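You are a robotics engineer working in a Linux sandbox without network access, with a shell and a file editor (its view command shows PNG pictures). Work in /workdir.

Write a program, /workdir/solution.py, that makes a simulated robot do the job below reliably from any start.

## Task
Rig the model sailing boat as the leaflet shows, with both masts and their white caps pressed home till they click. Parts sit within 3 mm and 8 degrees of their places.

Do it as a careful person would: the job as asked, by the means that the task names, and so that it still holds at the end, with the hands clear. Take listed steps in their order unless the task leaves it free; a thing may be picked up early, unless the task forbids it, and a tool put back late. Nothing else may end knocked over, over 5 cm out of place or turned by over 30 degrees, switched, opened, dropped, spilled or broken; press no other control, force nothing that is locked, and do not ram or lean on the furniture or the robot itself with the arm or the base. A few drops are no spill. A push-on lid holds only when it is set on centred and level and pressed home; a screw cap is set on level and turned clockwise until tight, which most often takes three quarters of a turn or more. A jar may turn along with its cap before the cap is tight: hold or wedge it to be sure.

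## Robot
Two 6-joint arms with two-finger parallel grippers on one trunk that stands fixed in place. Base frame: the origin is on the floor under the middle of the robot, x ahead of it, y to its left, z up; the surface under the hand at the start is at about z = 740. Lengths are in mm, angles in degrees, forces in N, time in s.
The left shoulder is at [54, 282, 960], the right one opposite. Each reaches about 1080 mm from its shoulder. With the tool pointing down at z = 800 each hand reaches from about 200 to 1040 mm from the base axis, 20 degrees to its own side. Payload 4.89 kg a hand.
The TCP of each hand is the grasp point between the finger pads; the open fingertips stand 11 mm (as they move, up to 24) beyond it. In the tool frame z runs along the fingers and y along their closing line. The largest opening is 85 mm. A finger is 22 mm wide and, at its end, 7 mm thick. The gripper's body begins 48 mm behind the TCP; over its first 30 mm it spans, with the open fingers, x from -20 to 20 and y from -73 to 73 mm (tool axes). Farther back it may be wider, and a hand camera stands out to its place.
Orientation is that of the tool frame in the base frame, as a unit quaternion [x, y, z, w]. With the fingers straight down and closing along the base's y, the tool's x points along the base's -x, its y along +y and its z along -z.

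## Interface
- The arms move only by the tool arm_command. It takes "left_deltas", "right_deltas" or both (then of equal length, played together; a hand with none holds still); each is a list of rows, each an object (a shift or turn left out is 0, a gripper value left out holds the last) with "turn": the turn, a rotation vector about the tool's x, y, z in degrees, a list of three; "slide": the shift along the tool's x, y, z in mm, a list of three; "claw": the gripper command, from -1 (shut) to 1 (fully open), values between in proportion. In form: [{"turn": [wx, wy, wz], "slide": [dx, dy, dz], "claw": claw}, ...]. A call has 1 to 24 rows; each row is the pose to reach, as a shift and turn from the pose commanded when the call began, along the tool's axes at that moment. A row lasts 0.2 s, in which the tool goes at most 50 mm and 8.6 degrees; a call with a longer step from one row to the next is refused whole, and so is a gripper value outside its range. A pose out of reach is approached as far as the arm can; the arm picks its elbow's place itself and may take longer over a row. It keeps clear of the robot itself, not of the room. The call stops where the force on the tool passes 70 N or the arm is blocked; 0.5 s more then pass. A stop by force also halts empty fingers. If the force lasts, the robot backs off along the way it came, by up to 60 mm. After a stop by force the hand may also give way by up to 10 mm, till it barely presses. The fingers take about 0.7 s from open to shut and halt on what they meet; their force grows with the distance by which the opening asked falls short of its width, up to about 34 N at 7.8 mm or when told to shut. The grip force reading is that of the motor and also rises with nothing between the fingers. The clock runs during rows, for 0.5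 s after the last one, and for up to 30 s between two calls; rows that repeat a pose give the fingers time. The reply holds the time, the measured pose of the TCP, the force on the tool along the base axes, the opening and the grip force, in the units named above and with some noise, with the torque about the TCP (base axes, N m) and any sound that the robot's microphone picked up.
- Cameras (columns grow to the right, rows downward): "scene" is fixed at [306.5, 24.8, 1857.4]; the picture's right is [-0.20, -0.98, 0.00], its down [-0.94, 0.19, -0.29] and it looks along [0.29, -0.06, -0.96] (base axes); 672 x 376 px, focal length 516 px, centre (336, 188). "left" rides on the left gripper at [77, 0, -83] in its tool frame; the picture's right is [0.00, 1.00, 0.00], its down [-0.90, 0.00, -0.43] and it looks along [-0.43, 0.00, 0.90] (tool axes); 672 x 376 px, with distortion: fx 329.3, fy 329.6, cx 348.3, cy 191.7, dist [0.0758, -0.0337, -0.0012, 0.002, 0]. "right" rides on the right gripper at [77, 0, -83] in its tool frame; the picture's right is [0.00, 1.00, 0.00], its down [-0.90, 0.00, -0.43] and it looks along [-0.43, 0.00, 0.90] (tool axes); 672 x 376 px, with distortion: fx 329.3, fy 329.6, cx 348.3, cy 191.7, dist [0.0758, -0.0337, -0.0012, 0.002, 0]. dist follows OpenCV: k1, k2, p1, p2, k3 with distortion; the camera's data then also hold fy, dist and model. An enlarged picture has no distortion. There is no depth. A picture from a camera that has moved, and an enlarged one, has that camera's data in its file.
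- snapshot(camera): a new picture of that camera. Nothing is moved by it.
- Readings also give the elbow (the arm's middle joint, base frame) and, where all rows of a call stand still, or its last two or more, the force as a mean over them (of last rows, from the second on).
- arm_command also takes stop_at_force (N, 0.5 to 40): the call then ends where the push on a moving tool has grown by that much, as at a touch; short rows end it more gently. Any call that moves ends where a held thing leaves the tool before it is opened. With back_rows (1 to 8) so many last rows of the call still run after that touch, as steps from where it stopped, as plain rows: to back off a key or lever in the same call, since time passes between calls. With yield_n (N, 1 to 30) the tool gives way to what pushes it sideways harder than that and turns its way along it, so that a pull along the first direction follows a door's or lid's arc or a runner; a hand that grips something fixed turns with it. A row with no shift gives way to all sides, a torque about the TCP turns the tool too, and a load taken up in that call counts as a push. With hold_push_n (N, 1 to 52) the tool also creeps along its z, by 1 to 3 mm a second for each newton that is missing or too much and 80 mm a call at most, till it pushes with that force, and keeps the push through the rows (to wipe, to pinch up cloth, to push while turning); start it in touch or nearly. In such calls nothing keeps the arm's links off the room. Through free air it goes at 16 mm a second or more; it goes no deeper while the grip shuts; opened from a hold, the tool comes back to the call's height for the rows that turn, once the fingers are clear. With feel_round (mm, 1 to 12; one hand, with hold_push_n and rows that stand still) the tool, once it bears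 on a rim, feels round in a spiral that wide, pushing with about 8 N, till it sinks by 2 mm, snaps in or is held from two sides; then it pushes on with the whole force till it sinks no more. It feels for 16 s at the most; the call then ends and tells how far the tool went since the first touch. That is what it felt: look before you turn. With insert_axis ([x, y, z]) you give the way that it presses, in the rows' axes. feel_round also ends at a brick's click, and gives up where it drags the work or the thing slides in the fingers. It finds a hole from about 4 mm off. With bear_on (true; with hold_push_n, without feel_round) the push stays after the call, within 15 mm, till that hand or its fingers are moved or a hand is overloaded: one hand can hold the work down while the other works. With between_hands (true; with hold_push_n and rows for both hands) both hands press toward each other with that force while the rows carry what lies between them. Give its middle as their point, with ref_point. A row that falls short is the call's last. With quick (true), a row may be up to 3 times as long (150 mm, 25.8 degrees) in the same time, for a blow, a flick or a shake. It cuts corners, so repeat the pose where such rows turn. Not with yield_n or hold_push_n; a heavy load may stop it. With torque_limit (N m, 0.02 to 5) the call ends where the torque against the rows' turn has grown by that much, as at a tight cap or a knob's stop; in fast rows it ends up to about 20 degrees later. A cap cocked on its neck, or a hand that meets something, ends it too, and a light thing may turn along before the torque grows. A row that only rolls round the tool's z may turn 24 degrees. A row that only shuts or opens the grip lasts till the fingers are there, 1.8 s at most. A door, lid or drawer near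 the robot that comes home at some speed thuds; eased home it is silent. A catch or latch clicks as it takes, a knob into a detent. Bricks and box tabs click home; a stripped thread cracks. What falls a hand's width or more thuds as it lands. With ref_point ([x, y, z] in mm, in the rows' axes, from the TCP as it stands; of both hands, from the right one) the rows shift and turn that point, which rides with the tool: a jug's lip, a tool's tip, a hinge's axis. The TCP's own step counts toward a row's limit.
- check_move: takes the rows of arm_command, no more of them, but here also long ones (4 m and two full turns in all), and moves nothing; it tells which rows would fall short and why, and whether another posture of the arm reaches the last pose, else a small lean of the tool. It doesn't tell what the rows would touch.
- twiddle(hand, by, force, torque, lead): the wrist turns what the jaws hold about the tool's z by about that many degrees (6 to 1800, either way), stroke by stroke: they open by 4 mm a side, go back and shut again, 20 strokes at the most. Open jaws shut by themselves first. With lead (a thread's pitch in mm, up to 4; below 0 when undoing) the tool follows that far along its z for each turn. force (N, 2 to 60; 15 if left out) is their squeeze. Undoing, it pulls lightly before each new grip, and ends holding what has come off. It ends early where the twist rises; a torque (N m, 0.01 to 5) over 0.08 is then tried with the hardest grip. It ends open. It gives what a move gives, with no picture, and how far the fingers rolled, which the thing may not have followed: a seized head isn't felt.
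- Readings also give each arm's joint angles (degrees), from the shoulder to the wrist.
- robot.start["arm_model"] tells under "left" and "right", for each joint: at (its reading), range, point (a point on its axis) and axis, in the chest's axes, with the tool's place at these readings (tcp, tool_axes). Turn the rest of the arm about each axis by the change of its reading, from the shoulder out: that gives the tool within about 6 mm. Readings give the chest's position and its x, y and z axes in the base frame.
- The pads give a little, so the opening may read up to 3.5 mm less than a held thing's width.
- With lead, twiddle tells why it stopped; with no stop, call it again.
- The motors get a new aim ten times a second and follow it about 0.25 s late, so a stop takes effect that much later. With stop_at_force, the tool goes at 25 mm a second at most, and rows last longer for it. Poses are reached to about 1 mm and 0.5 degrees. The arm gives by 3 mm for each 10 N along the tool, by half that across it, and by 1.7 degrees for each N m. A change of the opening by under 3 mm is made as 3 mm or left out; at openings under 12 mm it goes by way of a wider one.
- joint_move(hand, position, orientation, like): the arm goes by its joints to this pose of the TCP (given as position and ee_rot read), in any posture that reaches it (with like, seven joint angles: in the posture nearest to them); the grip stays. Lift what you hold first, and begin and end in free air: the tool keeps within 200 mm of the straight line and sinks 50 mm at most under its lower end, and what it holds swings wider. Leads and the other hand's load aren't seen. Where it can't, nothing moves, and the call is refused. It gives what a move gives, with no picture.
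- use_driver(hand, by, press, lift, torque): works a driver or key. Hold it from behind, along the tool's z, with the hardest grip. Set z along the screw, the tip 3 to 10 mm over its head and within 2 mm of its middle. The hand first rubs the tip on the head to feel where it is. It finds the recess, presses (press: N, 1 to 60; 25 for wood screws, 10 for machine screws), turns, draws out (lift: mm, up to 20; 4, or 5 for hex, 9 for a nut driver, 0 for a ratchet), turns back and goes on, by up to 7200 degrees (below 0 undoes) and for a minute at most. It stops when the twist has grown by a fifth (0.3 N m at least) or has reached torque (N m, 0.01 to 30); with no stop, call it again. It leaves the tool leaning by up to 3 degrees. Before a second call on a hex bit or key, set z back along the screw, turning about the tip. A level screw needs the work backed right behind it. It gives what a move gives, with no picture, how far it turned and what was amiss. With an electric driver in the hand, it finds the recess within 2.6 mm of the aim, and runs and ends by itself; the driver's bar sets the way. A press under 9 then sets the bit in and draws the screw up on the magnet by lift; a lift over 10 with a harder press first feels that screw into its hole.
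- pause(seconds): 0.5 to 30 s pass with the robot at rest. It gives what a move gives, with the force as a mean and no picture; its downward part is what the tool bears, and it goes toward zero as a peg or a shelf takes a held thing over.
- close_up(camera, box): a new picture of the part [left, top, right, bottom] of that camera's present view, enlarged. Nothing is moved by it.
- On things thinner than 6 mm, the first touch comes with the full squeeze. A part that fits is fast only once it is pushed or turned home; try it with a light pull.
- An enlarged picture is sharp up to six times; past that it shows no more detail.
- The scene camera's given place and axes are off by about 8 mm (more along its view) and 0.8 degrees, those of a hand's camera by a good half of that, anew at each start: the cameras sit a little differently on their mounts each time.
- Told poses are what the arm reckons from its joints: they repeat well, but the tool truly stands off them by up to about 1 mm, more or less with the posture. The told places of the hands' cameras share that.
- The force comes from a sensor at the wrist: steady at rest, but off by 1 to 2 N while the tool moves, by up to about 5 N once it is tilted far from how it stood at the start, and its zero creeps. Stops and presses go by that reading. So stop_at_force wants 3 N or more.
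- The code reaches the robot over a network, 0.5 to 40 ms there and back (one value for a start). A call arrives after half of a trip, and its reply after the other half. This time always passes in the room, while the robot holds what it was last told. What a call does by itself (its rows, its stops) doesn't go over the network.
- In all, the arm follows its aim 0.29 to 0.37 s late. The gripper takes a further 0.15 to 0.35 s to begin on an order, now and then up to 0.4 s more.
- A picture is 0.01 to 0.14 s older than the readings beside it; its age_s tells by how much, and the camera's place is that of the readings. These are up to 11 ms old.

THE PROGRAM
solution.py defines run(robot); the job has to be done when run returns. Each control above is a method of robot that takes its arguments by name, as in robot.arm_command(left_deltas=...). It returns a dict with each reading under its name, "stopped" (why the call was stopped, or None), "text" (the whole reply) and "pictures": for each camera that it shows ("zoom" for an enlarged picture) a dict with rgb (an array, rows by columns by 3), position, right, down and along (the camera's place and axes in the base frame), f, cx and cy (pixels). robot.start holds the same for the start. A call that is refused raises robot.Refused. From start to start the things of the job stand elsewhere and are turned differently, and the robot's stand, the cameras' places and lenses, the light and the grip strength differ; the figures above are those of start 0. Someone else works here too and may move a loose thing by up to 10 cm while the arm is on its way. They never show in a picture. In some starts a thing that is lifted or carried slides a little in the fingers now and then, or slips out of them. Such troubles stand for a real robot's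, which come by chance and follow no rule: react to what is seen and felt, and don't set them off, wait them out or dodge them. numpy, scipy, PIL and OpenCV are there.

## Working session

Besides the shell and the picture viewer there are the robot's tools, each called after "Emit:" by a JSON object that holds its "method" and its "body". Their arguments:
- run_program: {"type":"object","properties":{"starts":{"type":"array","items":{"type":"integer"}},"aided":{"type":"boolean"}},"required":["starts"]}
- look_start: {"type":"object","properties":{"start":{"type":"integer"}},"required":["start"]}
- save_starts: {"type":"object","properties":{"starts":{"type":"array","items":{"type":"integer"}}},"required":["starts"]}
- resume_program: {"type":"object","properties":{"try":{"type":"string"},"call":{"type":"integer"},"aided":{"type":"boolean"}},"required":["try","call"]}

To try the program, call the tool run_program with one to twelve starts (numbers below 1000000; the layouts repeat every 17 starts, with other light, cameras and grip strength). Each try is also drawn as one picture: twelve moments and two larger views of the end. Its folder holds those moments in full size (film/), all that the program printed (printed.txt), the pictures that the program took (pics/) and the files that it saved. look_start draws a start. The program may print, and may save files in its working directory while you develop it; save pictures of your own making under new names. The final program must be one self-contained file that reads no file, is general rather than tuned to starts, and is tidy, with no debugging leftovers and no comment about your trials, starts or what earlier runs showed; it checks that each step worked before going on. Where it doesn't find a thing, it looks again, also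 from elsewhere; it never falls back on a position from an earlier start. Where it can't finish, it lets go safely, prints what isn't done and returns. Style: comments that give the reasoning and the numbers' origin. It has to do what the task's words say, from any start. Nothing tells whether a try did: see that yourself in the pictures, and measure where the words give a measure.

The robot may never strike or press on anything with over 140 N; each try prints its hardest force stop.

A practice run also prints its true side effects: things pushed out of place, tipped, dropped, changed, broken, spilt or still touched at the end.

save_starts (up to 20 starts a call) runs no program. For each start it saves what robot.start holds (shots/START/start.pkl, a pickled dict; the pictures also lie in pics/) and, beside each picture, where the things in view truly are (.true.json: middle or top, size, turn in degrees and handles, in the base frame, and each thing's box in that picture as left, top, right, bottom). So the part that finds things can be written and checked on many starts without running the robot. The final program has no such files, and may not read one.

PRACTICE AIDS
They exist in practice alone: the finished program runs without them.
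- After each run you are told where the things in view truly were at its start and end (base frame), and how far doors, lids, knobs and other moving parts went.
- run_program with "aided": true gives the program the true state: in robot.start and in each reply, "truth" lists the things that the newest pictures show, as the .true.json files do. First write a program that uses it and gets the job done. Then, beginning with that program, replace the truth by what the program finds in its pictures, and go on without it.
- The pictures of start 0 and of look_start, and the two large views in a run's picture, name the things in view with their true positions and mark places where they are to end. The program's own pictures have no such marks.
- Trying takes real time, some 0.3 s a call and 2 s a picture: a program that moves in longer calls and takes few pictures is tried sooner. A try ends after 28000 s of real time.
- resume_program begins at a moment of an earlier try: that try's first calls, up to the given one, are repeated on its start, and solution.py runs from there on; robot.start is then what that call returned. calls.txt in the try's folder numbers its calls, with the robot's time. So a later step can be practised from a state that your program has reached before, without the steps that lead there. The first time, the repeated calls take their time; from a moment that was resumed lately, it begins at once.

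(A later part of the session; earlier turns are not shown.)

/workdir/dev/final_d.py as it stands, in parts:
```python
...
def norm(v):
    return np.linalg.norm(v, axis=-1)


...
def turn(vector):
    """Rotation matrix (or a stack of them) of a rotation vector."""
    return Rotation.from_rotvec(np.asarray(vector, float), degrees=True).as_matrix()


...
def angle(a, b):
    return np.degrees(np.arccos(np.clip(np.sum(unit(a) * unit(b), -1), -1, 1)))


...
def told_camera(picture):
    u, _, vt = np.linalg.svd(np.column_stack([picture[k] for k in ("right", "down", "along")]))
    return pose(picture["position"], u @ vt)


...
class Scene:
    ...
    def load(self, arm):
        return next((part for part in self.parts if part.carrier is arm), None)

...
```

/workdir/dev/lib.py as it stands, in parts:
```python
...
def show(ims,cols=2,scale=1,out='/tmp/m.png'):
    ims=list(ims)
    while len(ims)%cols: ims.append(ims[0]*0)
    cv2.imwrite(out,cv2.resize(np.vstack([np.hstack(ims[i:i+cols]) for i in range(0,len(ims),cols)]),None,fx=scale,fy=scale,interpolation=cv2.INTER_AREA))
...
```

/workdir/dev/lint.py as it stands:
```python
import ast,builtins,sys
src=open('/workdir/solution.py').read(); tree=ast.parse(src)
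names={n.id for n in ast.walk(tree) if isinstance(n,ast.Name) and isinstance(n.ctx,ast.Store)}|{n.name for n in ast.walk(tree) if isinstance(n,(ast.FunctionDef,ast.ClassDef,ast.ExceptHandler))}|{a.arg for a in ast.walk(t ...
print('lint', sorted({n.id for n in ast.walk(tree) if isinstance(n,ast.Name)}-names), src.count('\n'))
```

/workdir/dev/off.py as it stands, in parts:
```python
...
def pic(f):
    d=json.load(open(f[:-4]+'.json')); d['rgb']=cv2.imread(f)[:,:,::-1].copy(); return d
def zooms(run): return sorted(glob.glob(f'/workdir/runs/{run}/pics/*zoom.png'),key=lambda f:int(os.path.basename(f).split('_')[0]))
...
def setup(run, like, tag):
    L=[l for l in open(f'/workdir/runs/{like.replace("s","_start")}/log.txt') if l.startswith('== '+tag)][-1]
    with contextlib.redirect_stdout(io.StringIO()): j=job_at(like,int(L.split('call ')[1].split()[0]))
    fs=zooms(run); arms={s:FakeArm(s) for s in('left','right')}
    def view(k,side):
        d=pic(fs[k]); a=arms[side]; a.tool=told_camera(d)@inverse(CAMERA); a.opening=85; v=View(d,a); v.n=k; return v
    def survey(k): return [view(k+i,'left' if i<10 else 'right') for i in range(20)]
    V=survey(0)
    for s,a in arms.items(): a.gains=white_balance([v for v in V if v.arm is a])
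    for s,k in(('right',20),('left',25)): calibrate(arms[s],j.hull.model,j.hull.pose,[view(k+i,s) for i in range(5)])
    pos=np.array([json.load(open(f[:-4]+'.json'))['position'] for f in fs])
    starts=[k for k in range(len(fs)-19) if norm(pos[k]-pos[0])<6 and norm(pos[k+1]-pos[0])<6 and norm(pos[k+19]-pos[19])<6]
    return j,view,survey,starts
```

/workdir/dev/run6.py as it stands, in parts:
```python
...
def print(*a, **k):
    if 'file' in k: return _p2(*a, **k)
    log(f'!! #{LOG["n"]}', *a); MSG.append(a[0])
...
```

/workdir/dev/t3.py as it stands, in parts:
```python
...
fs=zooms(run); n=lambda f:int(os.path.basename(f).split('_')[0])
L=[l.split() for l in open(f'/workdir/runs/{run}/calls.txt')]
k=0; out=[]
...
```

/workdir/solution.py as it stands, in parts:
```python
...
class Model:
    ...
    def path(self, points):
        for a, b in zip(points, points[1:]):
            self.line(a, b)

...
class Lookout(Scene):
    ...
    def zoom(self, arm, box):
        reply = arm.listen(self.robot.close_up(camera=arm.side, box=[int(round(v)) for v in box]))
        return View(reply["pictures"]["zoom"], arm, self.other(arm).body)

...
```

```bash
cd /workdir; cmp solution.py dev/final_d.py && cmp solution.py runs/051_start156/solution.py && echo same; cd dev; cat > t6.py <<'EOF'
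from off import *
ims=[]
H={125:(551,17),126:(657,-71),128:(584,36),134:(531,72),136:(575,-16),138:(627,67),146:(675,66),147:(782,31),154:(828,41),156:(847,-130)}
for s,(x,y) in H.items():
    d=f'/workdir/runs/051_start{s}'; f=sorted(glob.glob(d+'/film/*.png'))[-1]; im=cv2.imread(f)
    p=pic(d+'/pics/000_scene.png'); C=told_camera(p); q=(np.array([x,y,880])-C[:3,3])@C[:3,:3]; u=(q[:2]/q[2]*p['f']+(p['cx'],p['cy']))*im.shape[1]/672
    k=im.shape[1]/672; c=cv2.getRectSubPix(im,(int(330*k),int(150*k)),(float(u[0]),float(u[1])))
    c=cv2.resize(c,(792,360),interpolation=cv2.INTER_CUBIC); cv2.putText(c,str(s),(6,26),0,.9,(255,0,255),2); ims.append(c)
print(im.shape); show(ims,2,0.9)
EOF
python3 t6.py
```

```text
same
(400, 640, 3)
```

View /tmp/m.png

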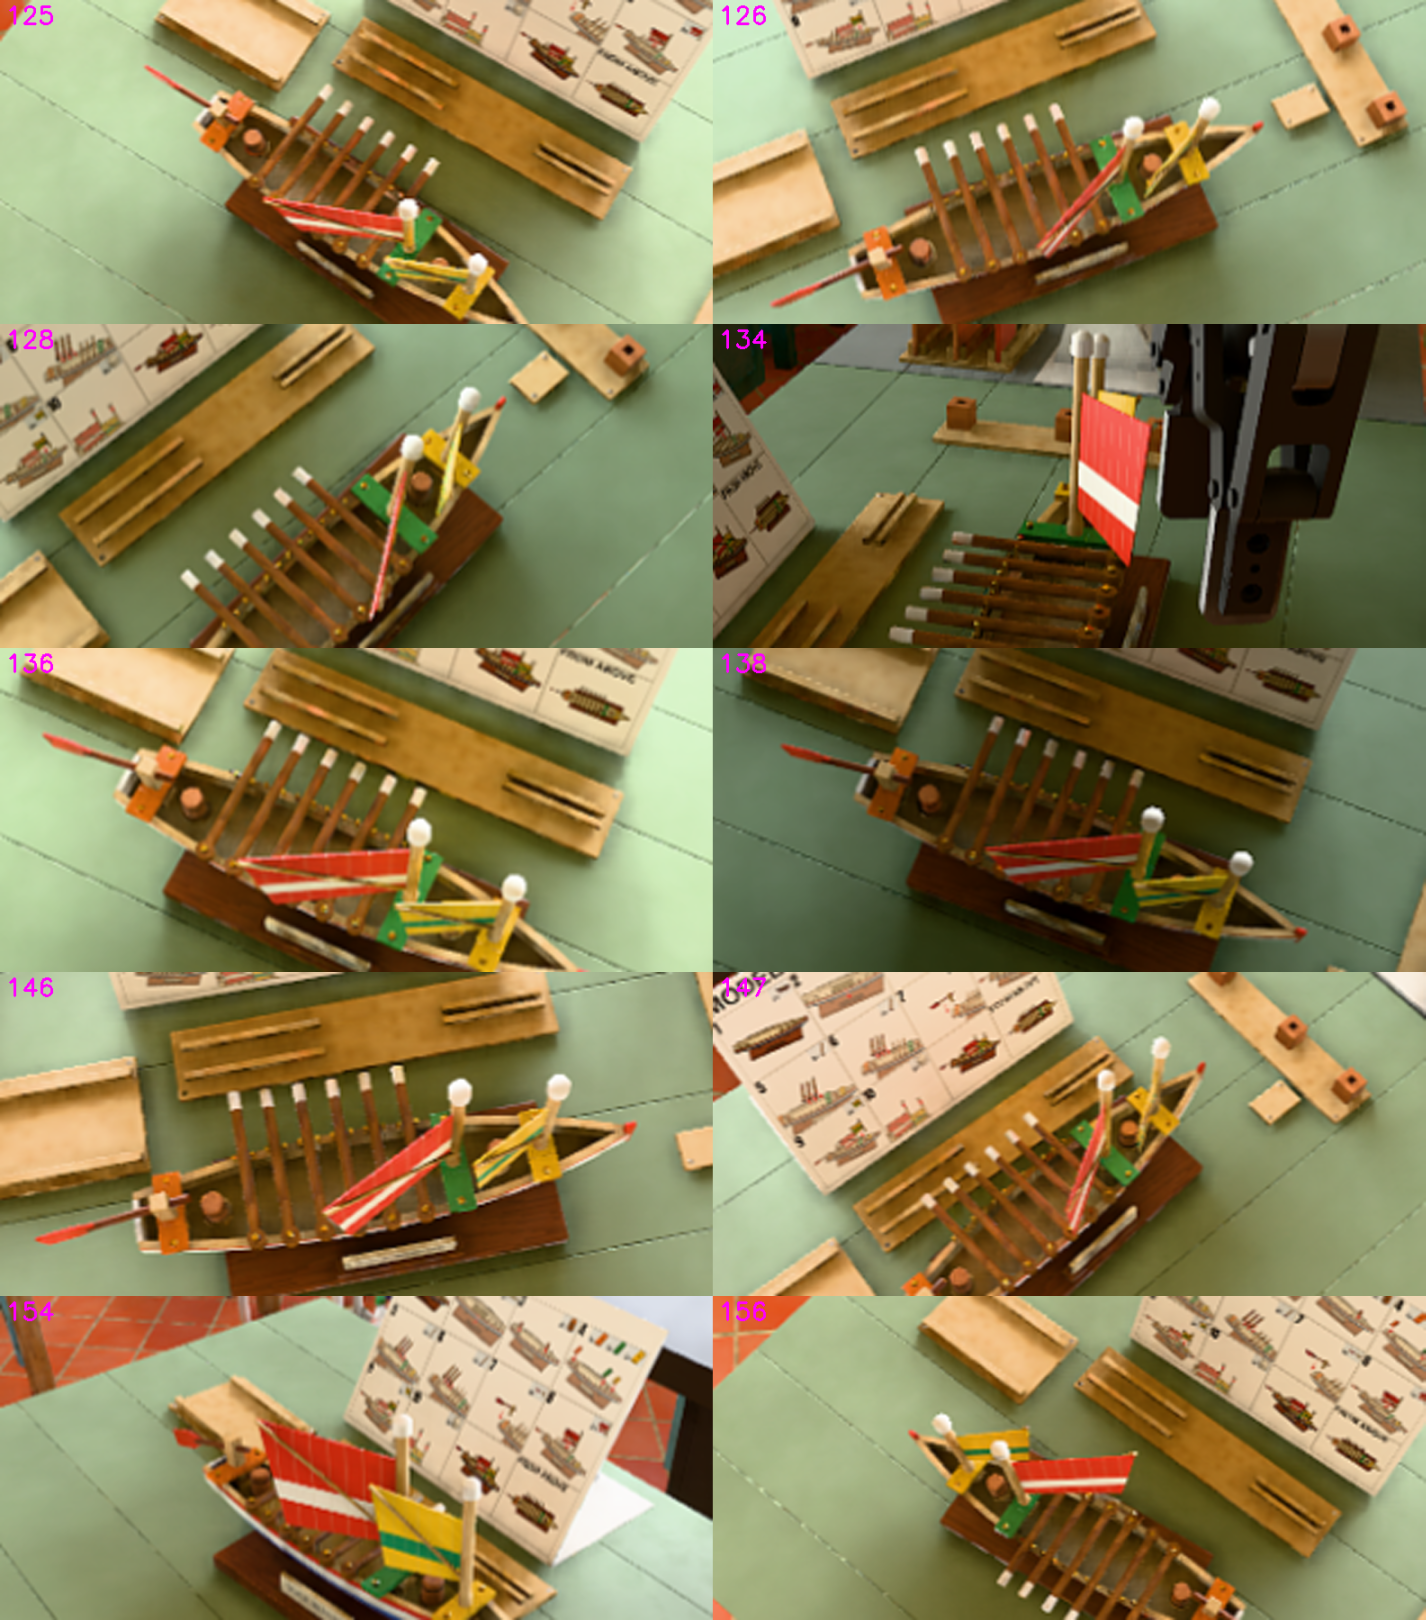

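```bash
cd /workdir/dev; cat > t6.py <<'EOF'
from off import *
E={125:"551 17 -94|593 145 589 113 584 81 581 50 580 18 579 -14 546 -132 552 -47 570 223 567 183 549 -90 490 23 573 274 522 15 527 -92",
126:"657 -71 -93|698 57 693 25 690 -6 688 -38 686 -70 686 -102 654 -221 659 -135 673 135 671 94 657 -178 596 -67 676 186 627 -75 635 -181",
128:"584 36 -85|607 170 608 138 608 105 609 74 612 42 617 10 601 -112 594 -28 572 242 576 202 598 -71 523 31 568 294 555 29 576 -76",
134:"531 72 -89|561 203 560 171 558 139 559 107 560 76 562 43 539 -77 538 8 531 279 538 -35 532 239 469 71 530 330 500 66 517 -39",
136:"575 -16 -90|608 114 606 82 605 51 604 19 604 -13 605 -45 580 -165 580 -80 580 191 581 -123 579 150 513 -14 580 242 542 -22 557 -127",
138:"627 67 -88|657 199 655 167 654 135 654 103 655 71 658 39 635 -81 633 3 626 274 635 -39 628 233 565 66 625 325 597 62 613 -44",
146:"675 66 90|641 -65 644 -34 645 -2 647 30 646 62 645 95 671 215 670 130 669 -141 670 -100 736 65 669 -192 705 70 693 177",
147:"782 31 95|759 -102 759 -69 758 -38 757 -6 754 26 749 58 765 179 771 95 793 -175 768 137 790 -134 843 35 797 -226 811 38 790 144",
154:"828 41 98|812 -93 810 -61 808 -29 804 3 800 35 794 66 803 188 815 104 851 -164 809 147 845 -124 889 48 858 -215 857 50 830 154",
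156:"847 -130 -83|864 4 866 -29 868 -60 871 -92 875 -125 881 -155 870 -277 860 -193 826 75 866 -236 832 35 786 -137 820 126 818 -139 844 -243"}
Q={}
for s,t in E.items():
    h,p=t.split('|'); x,y,a=map(float,h.split()); P=np.array(p.split(),float).reshape(-1,2); P=np.c_[P-(x,y),np.zeros(len(P))]; Q[s]=(P@turn(a*Z))[:,:2]
ref=Q[136]; al={}
for s,q in Q.items():
    al[s]=q[norm(ref[:,None]-q).argmin(1)]
ref=np.median(list(al.values()),0)
for s,q in Q.items():
    best=min(((norm((np.c_[q,0*q[:,0]]@turn(d*Z))[:,None,:2]-ref).min(1)) for d in np.linspace(-.5,.5,11)),key=lambda e:(e**2).sum())
    print(s,'largest offsets from the common place',np.sort(best)[-3:].round(1),'worst at',q[best.argmax()].round())
# close-ups from each try's last check: board and forward keg
ims=[]
for s in (125,146,147,156):
    x,y,a=map(float,E[s].split('|')[0].split()); fs=zooms(f'051_start{s}')[-16:]
    for local,z in (((-1,-61),776),((106,5),835)):
        P=np.array([x,y,z])+turn(a*Z)@(*local,0); o=[]
        for f in fs:
            d=json.load(open(f[:-4]+'.json')); o.append(angle(P-d['position'],np.array(d['along']))-d['f']/1000)
        im=cv2.resize(cv2.imread(fs[int(np.argmin(o))]),(400,224)); cv2.putText(im,str(s),(6,22),0,.8,(255,0,255),2); ims.append(im)
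show(ims,4,1)
EOF
python3 t6.py
```

```text
125 largest offsets from the common place [1.  1.1 1.4] worst at [  4. -29.]
126 largest offsets from the common place [1.  1.  1.3] worst at [111. -16.]
128 largest offsets from the common place [1.  1.1 1.7] worst at [-100.   33.]
134 largest offsets from the common place [0.9 1.  1.3] worst at [  5. -31.]
136 largest offsets from the common place [0.9 1.3 3.3] worst at [  6. -33.]
138 largest offsets from the common place [0.9 1.  1.3] worst at [148.   3.]
146 largest offsets from the common place [1.2 1.4 1.6] worst at [-100.   31.]
147 largest offsets from the common place [0.8 0.9 1.1] worst at [112. -18.]
154 largest offsets from the common place [0.8 0.8 0.9] worst at [-2. 29.]
156 largest offsets from the common place [0.8 0.9 1.6] worst at [-2. 28.]
```

View /tmp/m.png

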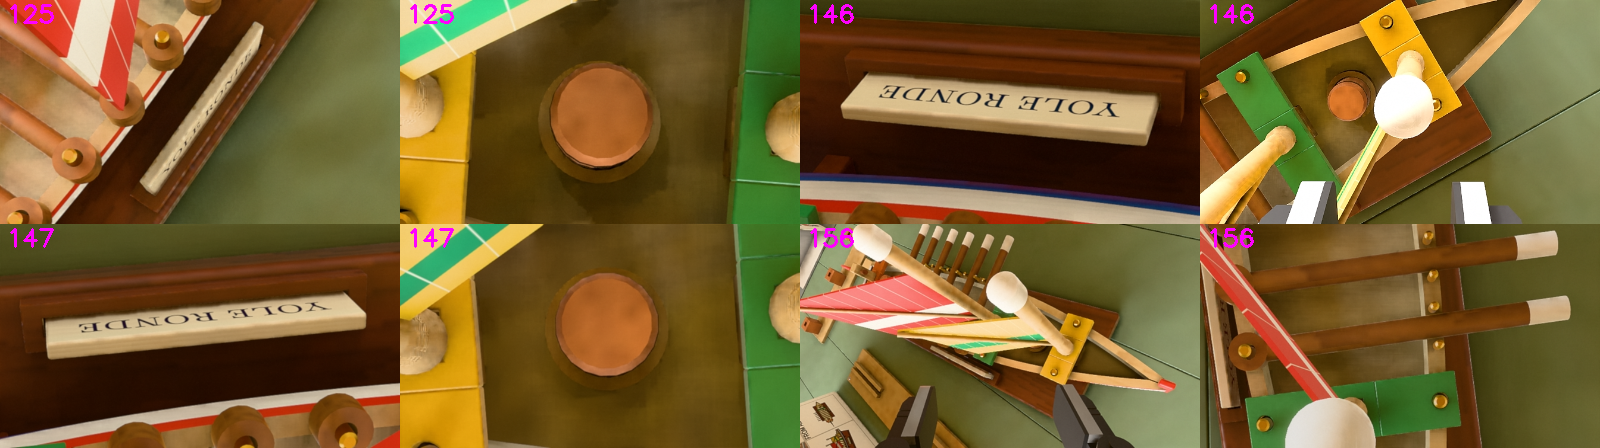

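```bash
cd /workdir/dev; cat > t7.py <<'EOF'
from off import *
ims=[]
for run,picks in (('051_start147',(0,2,4)),('051_start156',(0,1))):
    fs=zooms(run); L=[l.split() for l in open(f'/workdir/runs/{run}/calls.txt')]; k=0; P=[]
    for i,(c,t,_,what,*r) in enumerate(L):
        if what=='close_up': k+=1
        if what=='pause' and any(x[3]=='pause' for x in L[i+1:i+3]): P.append((k,c,t))
    print(run,P)
    for n,i in enumerate(picks):
        k=P[i][0]; nxt=P[i+1][0] if i+1<len(P) else k
        for f in (fs[k-1],)+((fs[nxt-3],fs[nxt-1]) if run.endswith('147') else ()) :
            im=cv2.resize(cv2.imread(f),(330,185)); cv2.putText(im,f"{run[-3:]} {os.path.basename(f)[:-9]}",(6,18),0,.6,(255,0,255),2); ims.append(im)
    if run.endswith('156'):
        k=P[1][0]
        for f in fs[k:k+36:4]:
            im=cv2.resize(cv2.imread(f),(330,185)); cv2.putText(im,f"{run[-3:]} {os.path.basename(f)[:-9]}",(6,18),0,.6,(255,0,255),2); ims.append(im)
show(ims,5,1)
EOF
python3 t7.py; cd ..; python3 dev/lint.py; md5sum solution.py
```

```text
051_start147 [(147, '359', '790.6'), (199, '484', '1027.9'), (203, '500', '1072.8'), (234, '572', '1205.6'), (238, '589', '1249.3'), (297, '709', '1445.7'), (301, '724', '1483.4'), (332, '796', '1610.5'), (336, '812', '1653.9'), (363, '876', '1767.0'), (363, '880', '1772.0'), (387, '935', '1857.1'), (391, '952', '1899.3'), (437, '1076', '2136.6'), (441, '1089', '2170.9'), (496, '1248', '2472.0')]
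051_start156 [(45, '93', '229.0'), (229, '596', '1211.8'), (277, '711', '1434.8')]
lint [] 2579
fae7dc4161e2a4e975e8b46d6fa57852  solution.py
```

View /tmp/m.png

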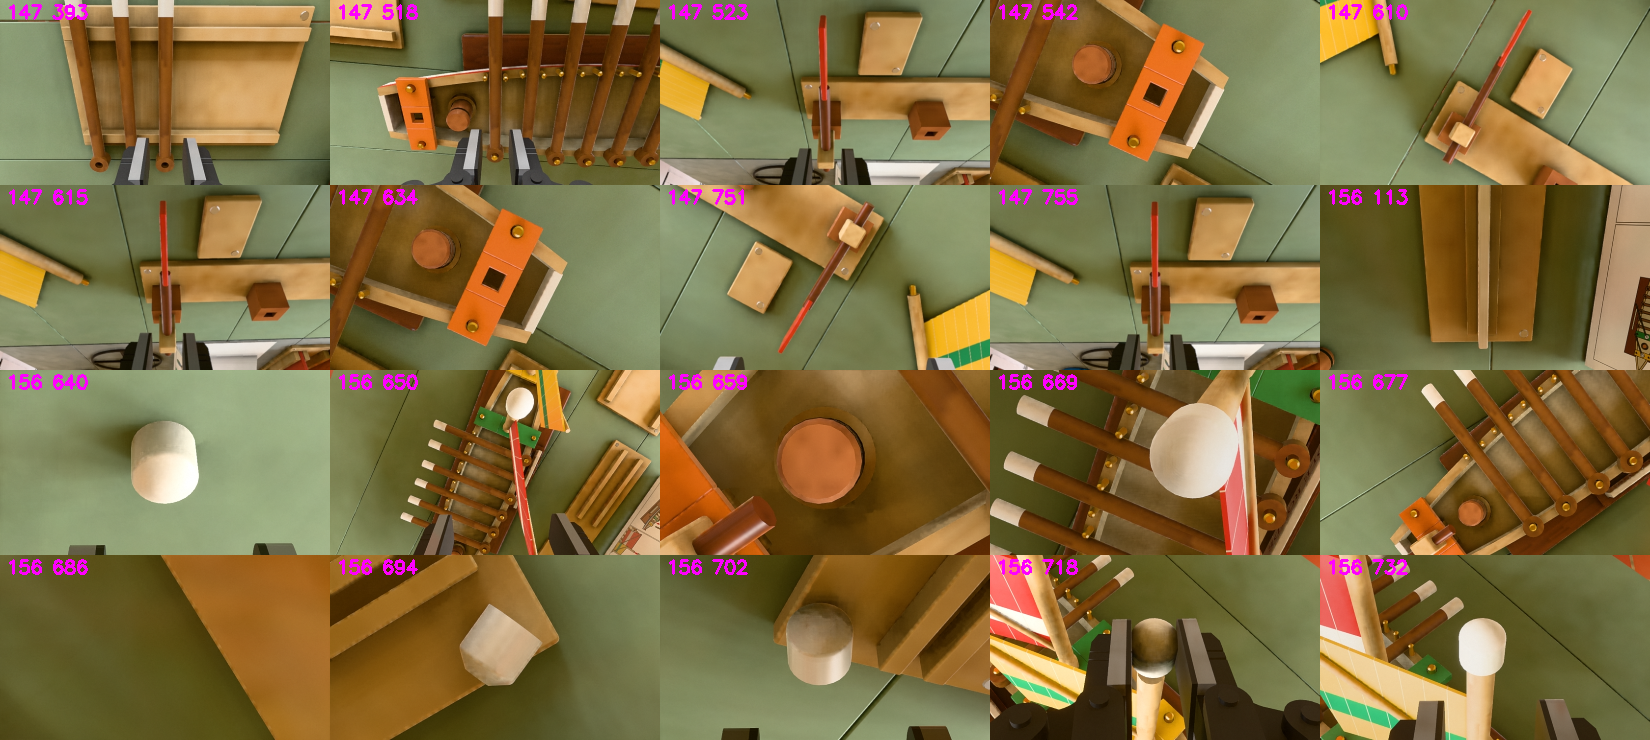

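```bash
cd /workdir/dev; cat > t7.py <<'EOF'
from off import *
fs=zooms('051_start147')[146:176]; ims=[]
for f in fs:
    im=cv2.resize(cv2.imread(f),(268,150)); cv2.putText(im,os.path.basename(f)[:-9],(6,18),0,.6,(255,0,255),2); ims.append(im)
show(ims,6,1)
EOF
python3 t7.py; cmp ../solution.py final_d.py && echo final
```

```text
final
```

View /tmp/m.png

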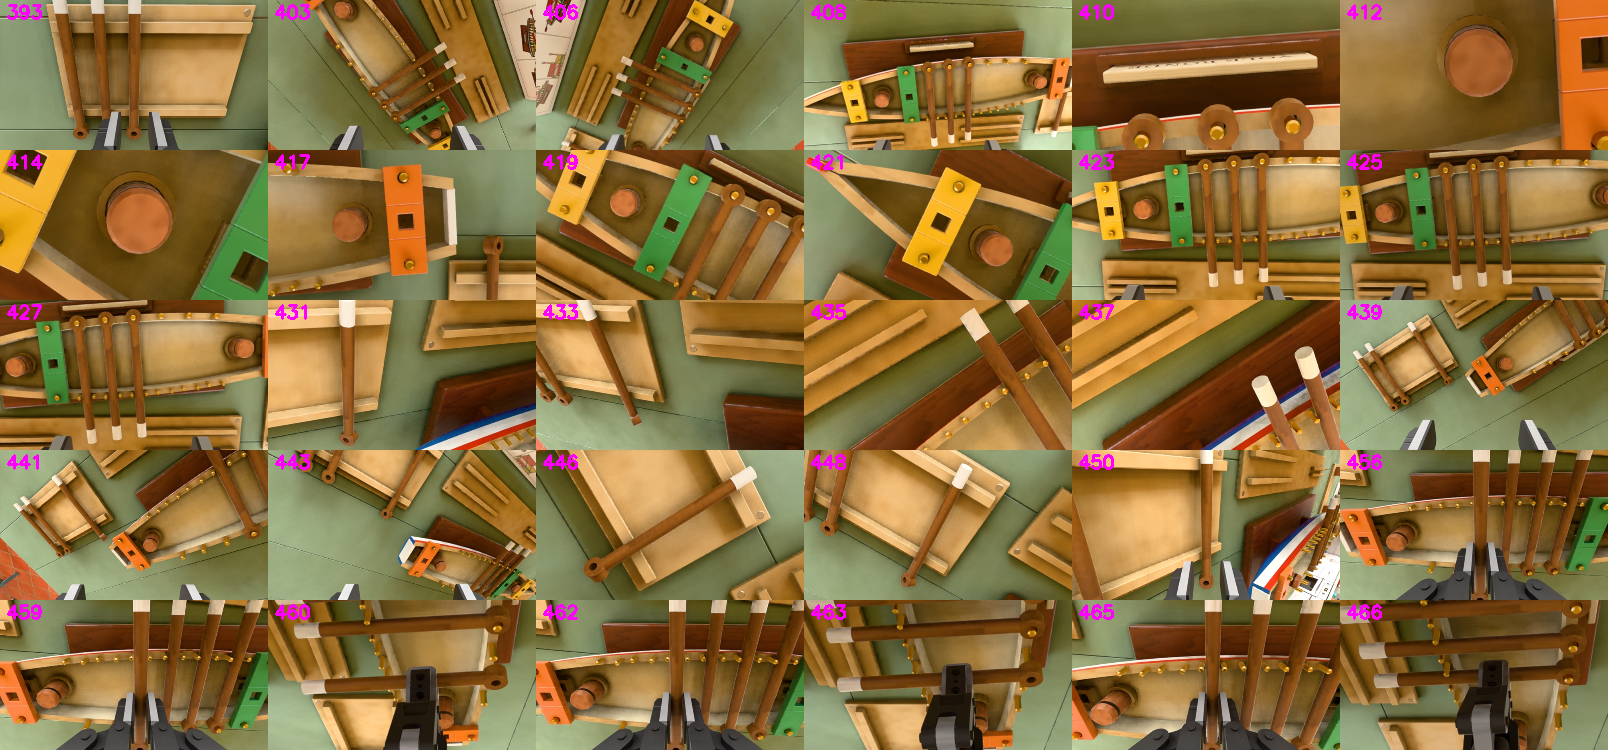

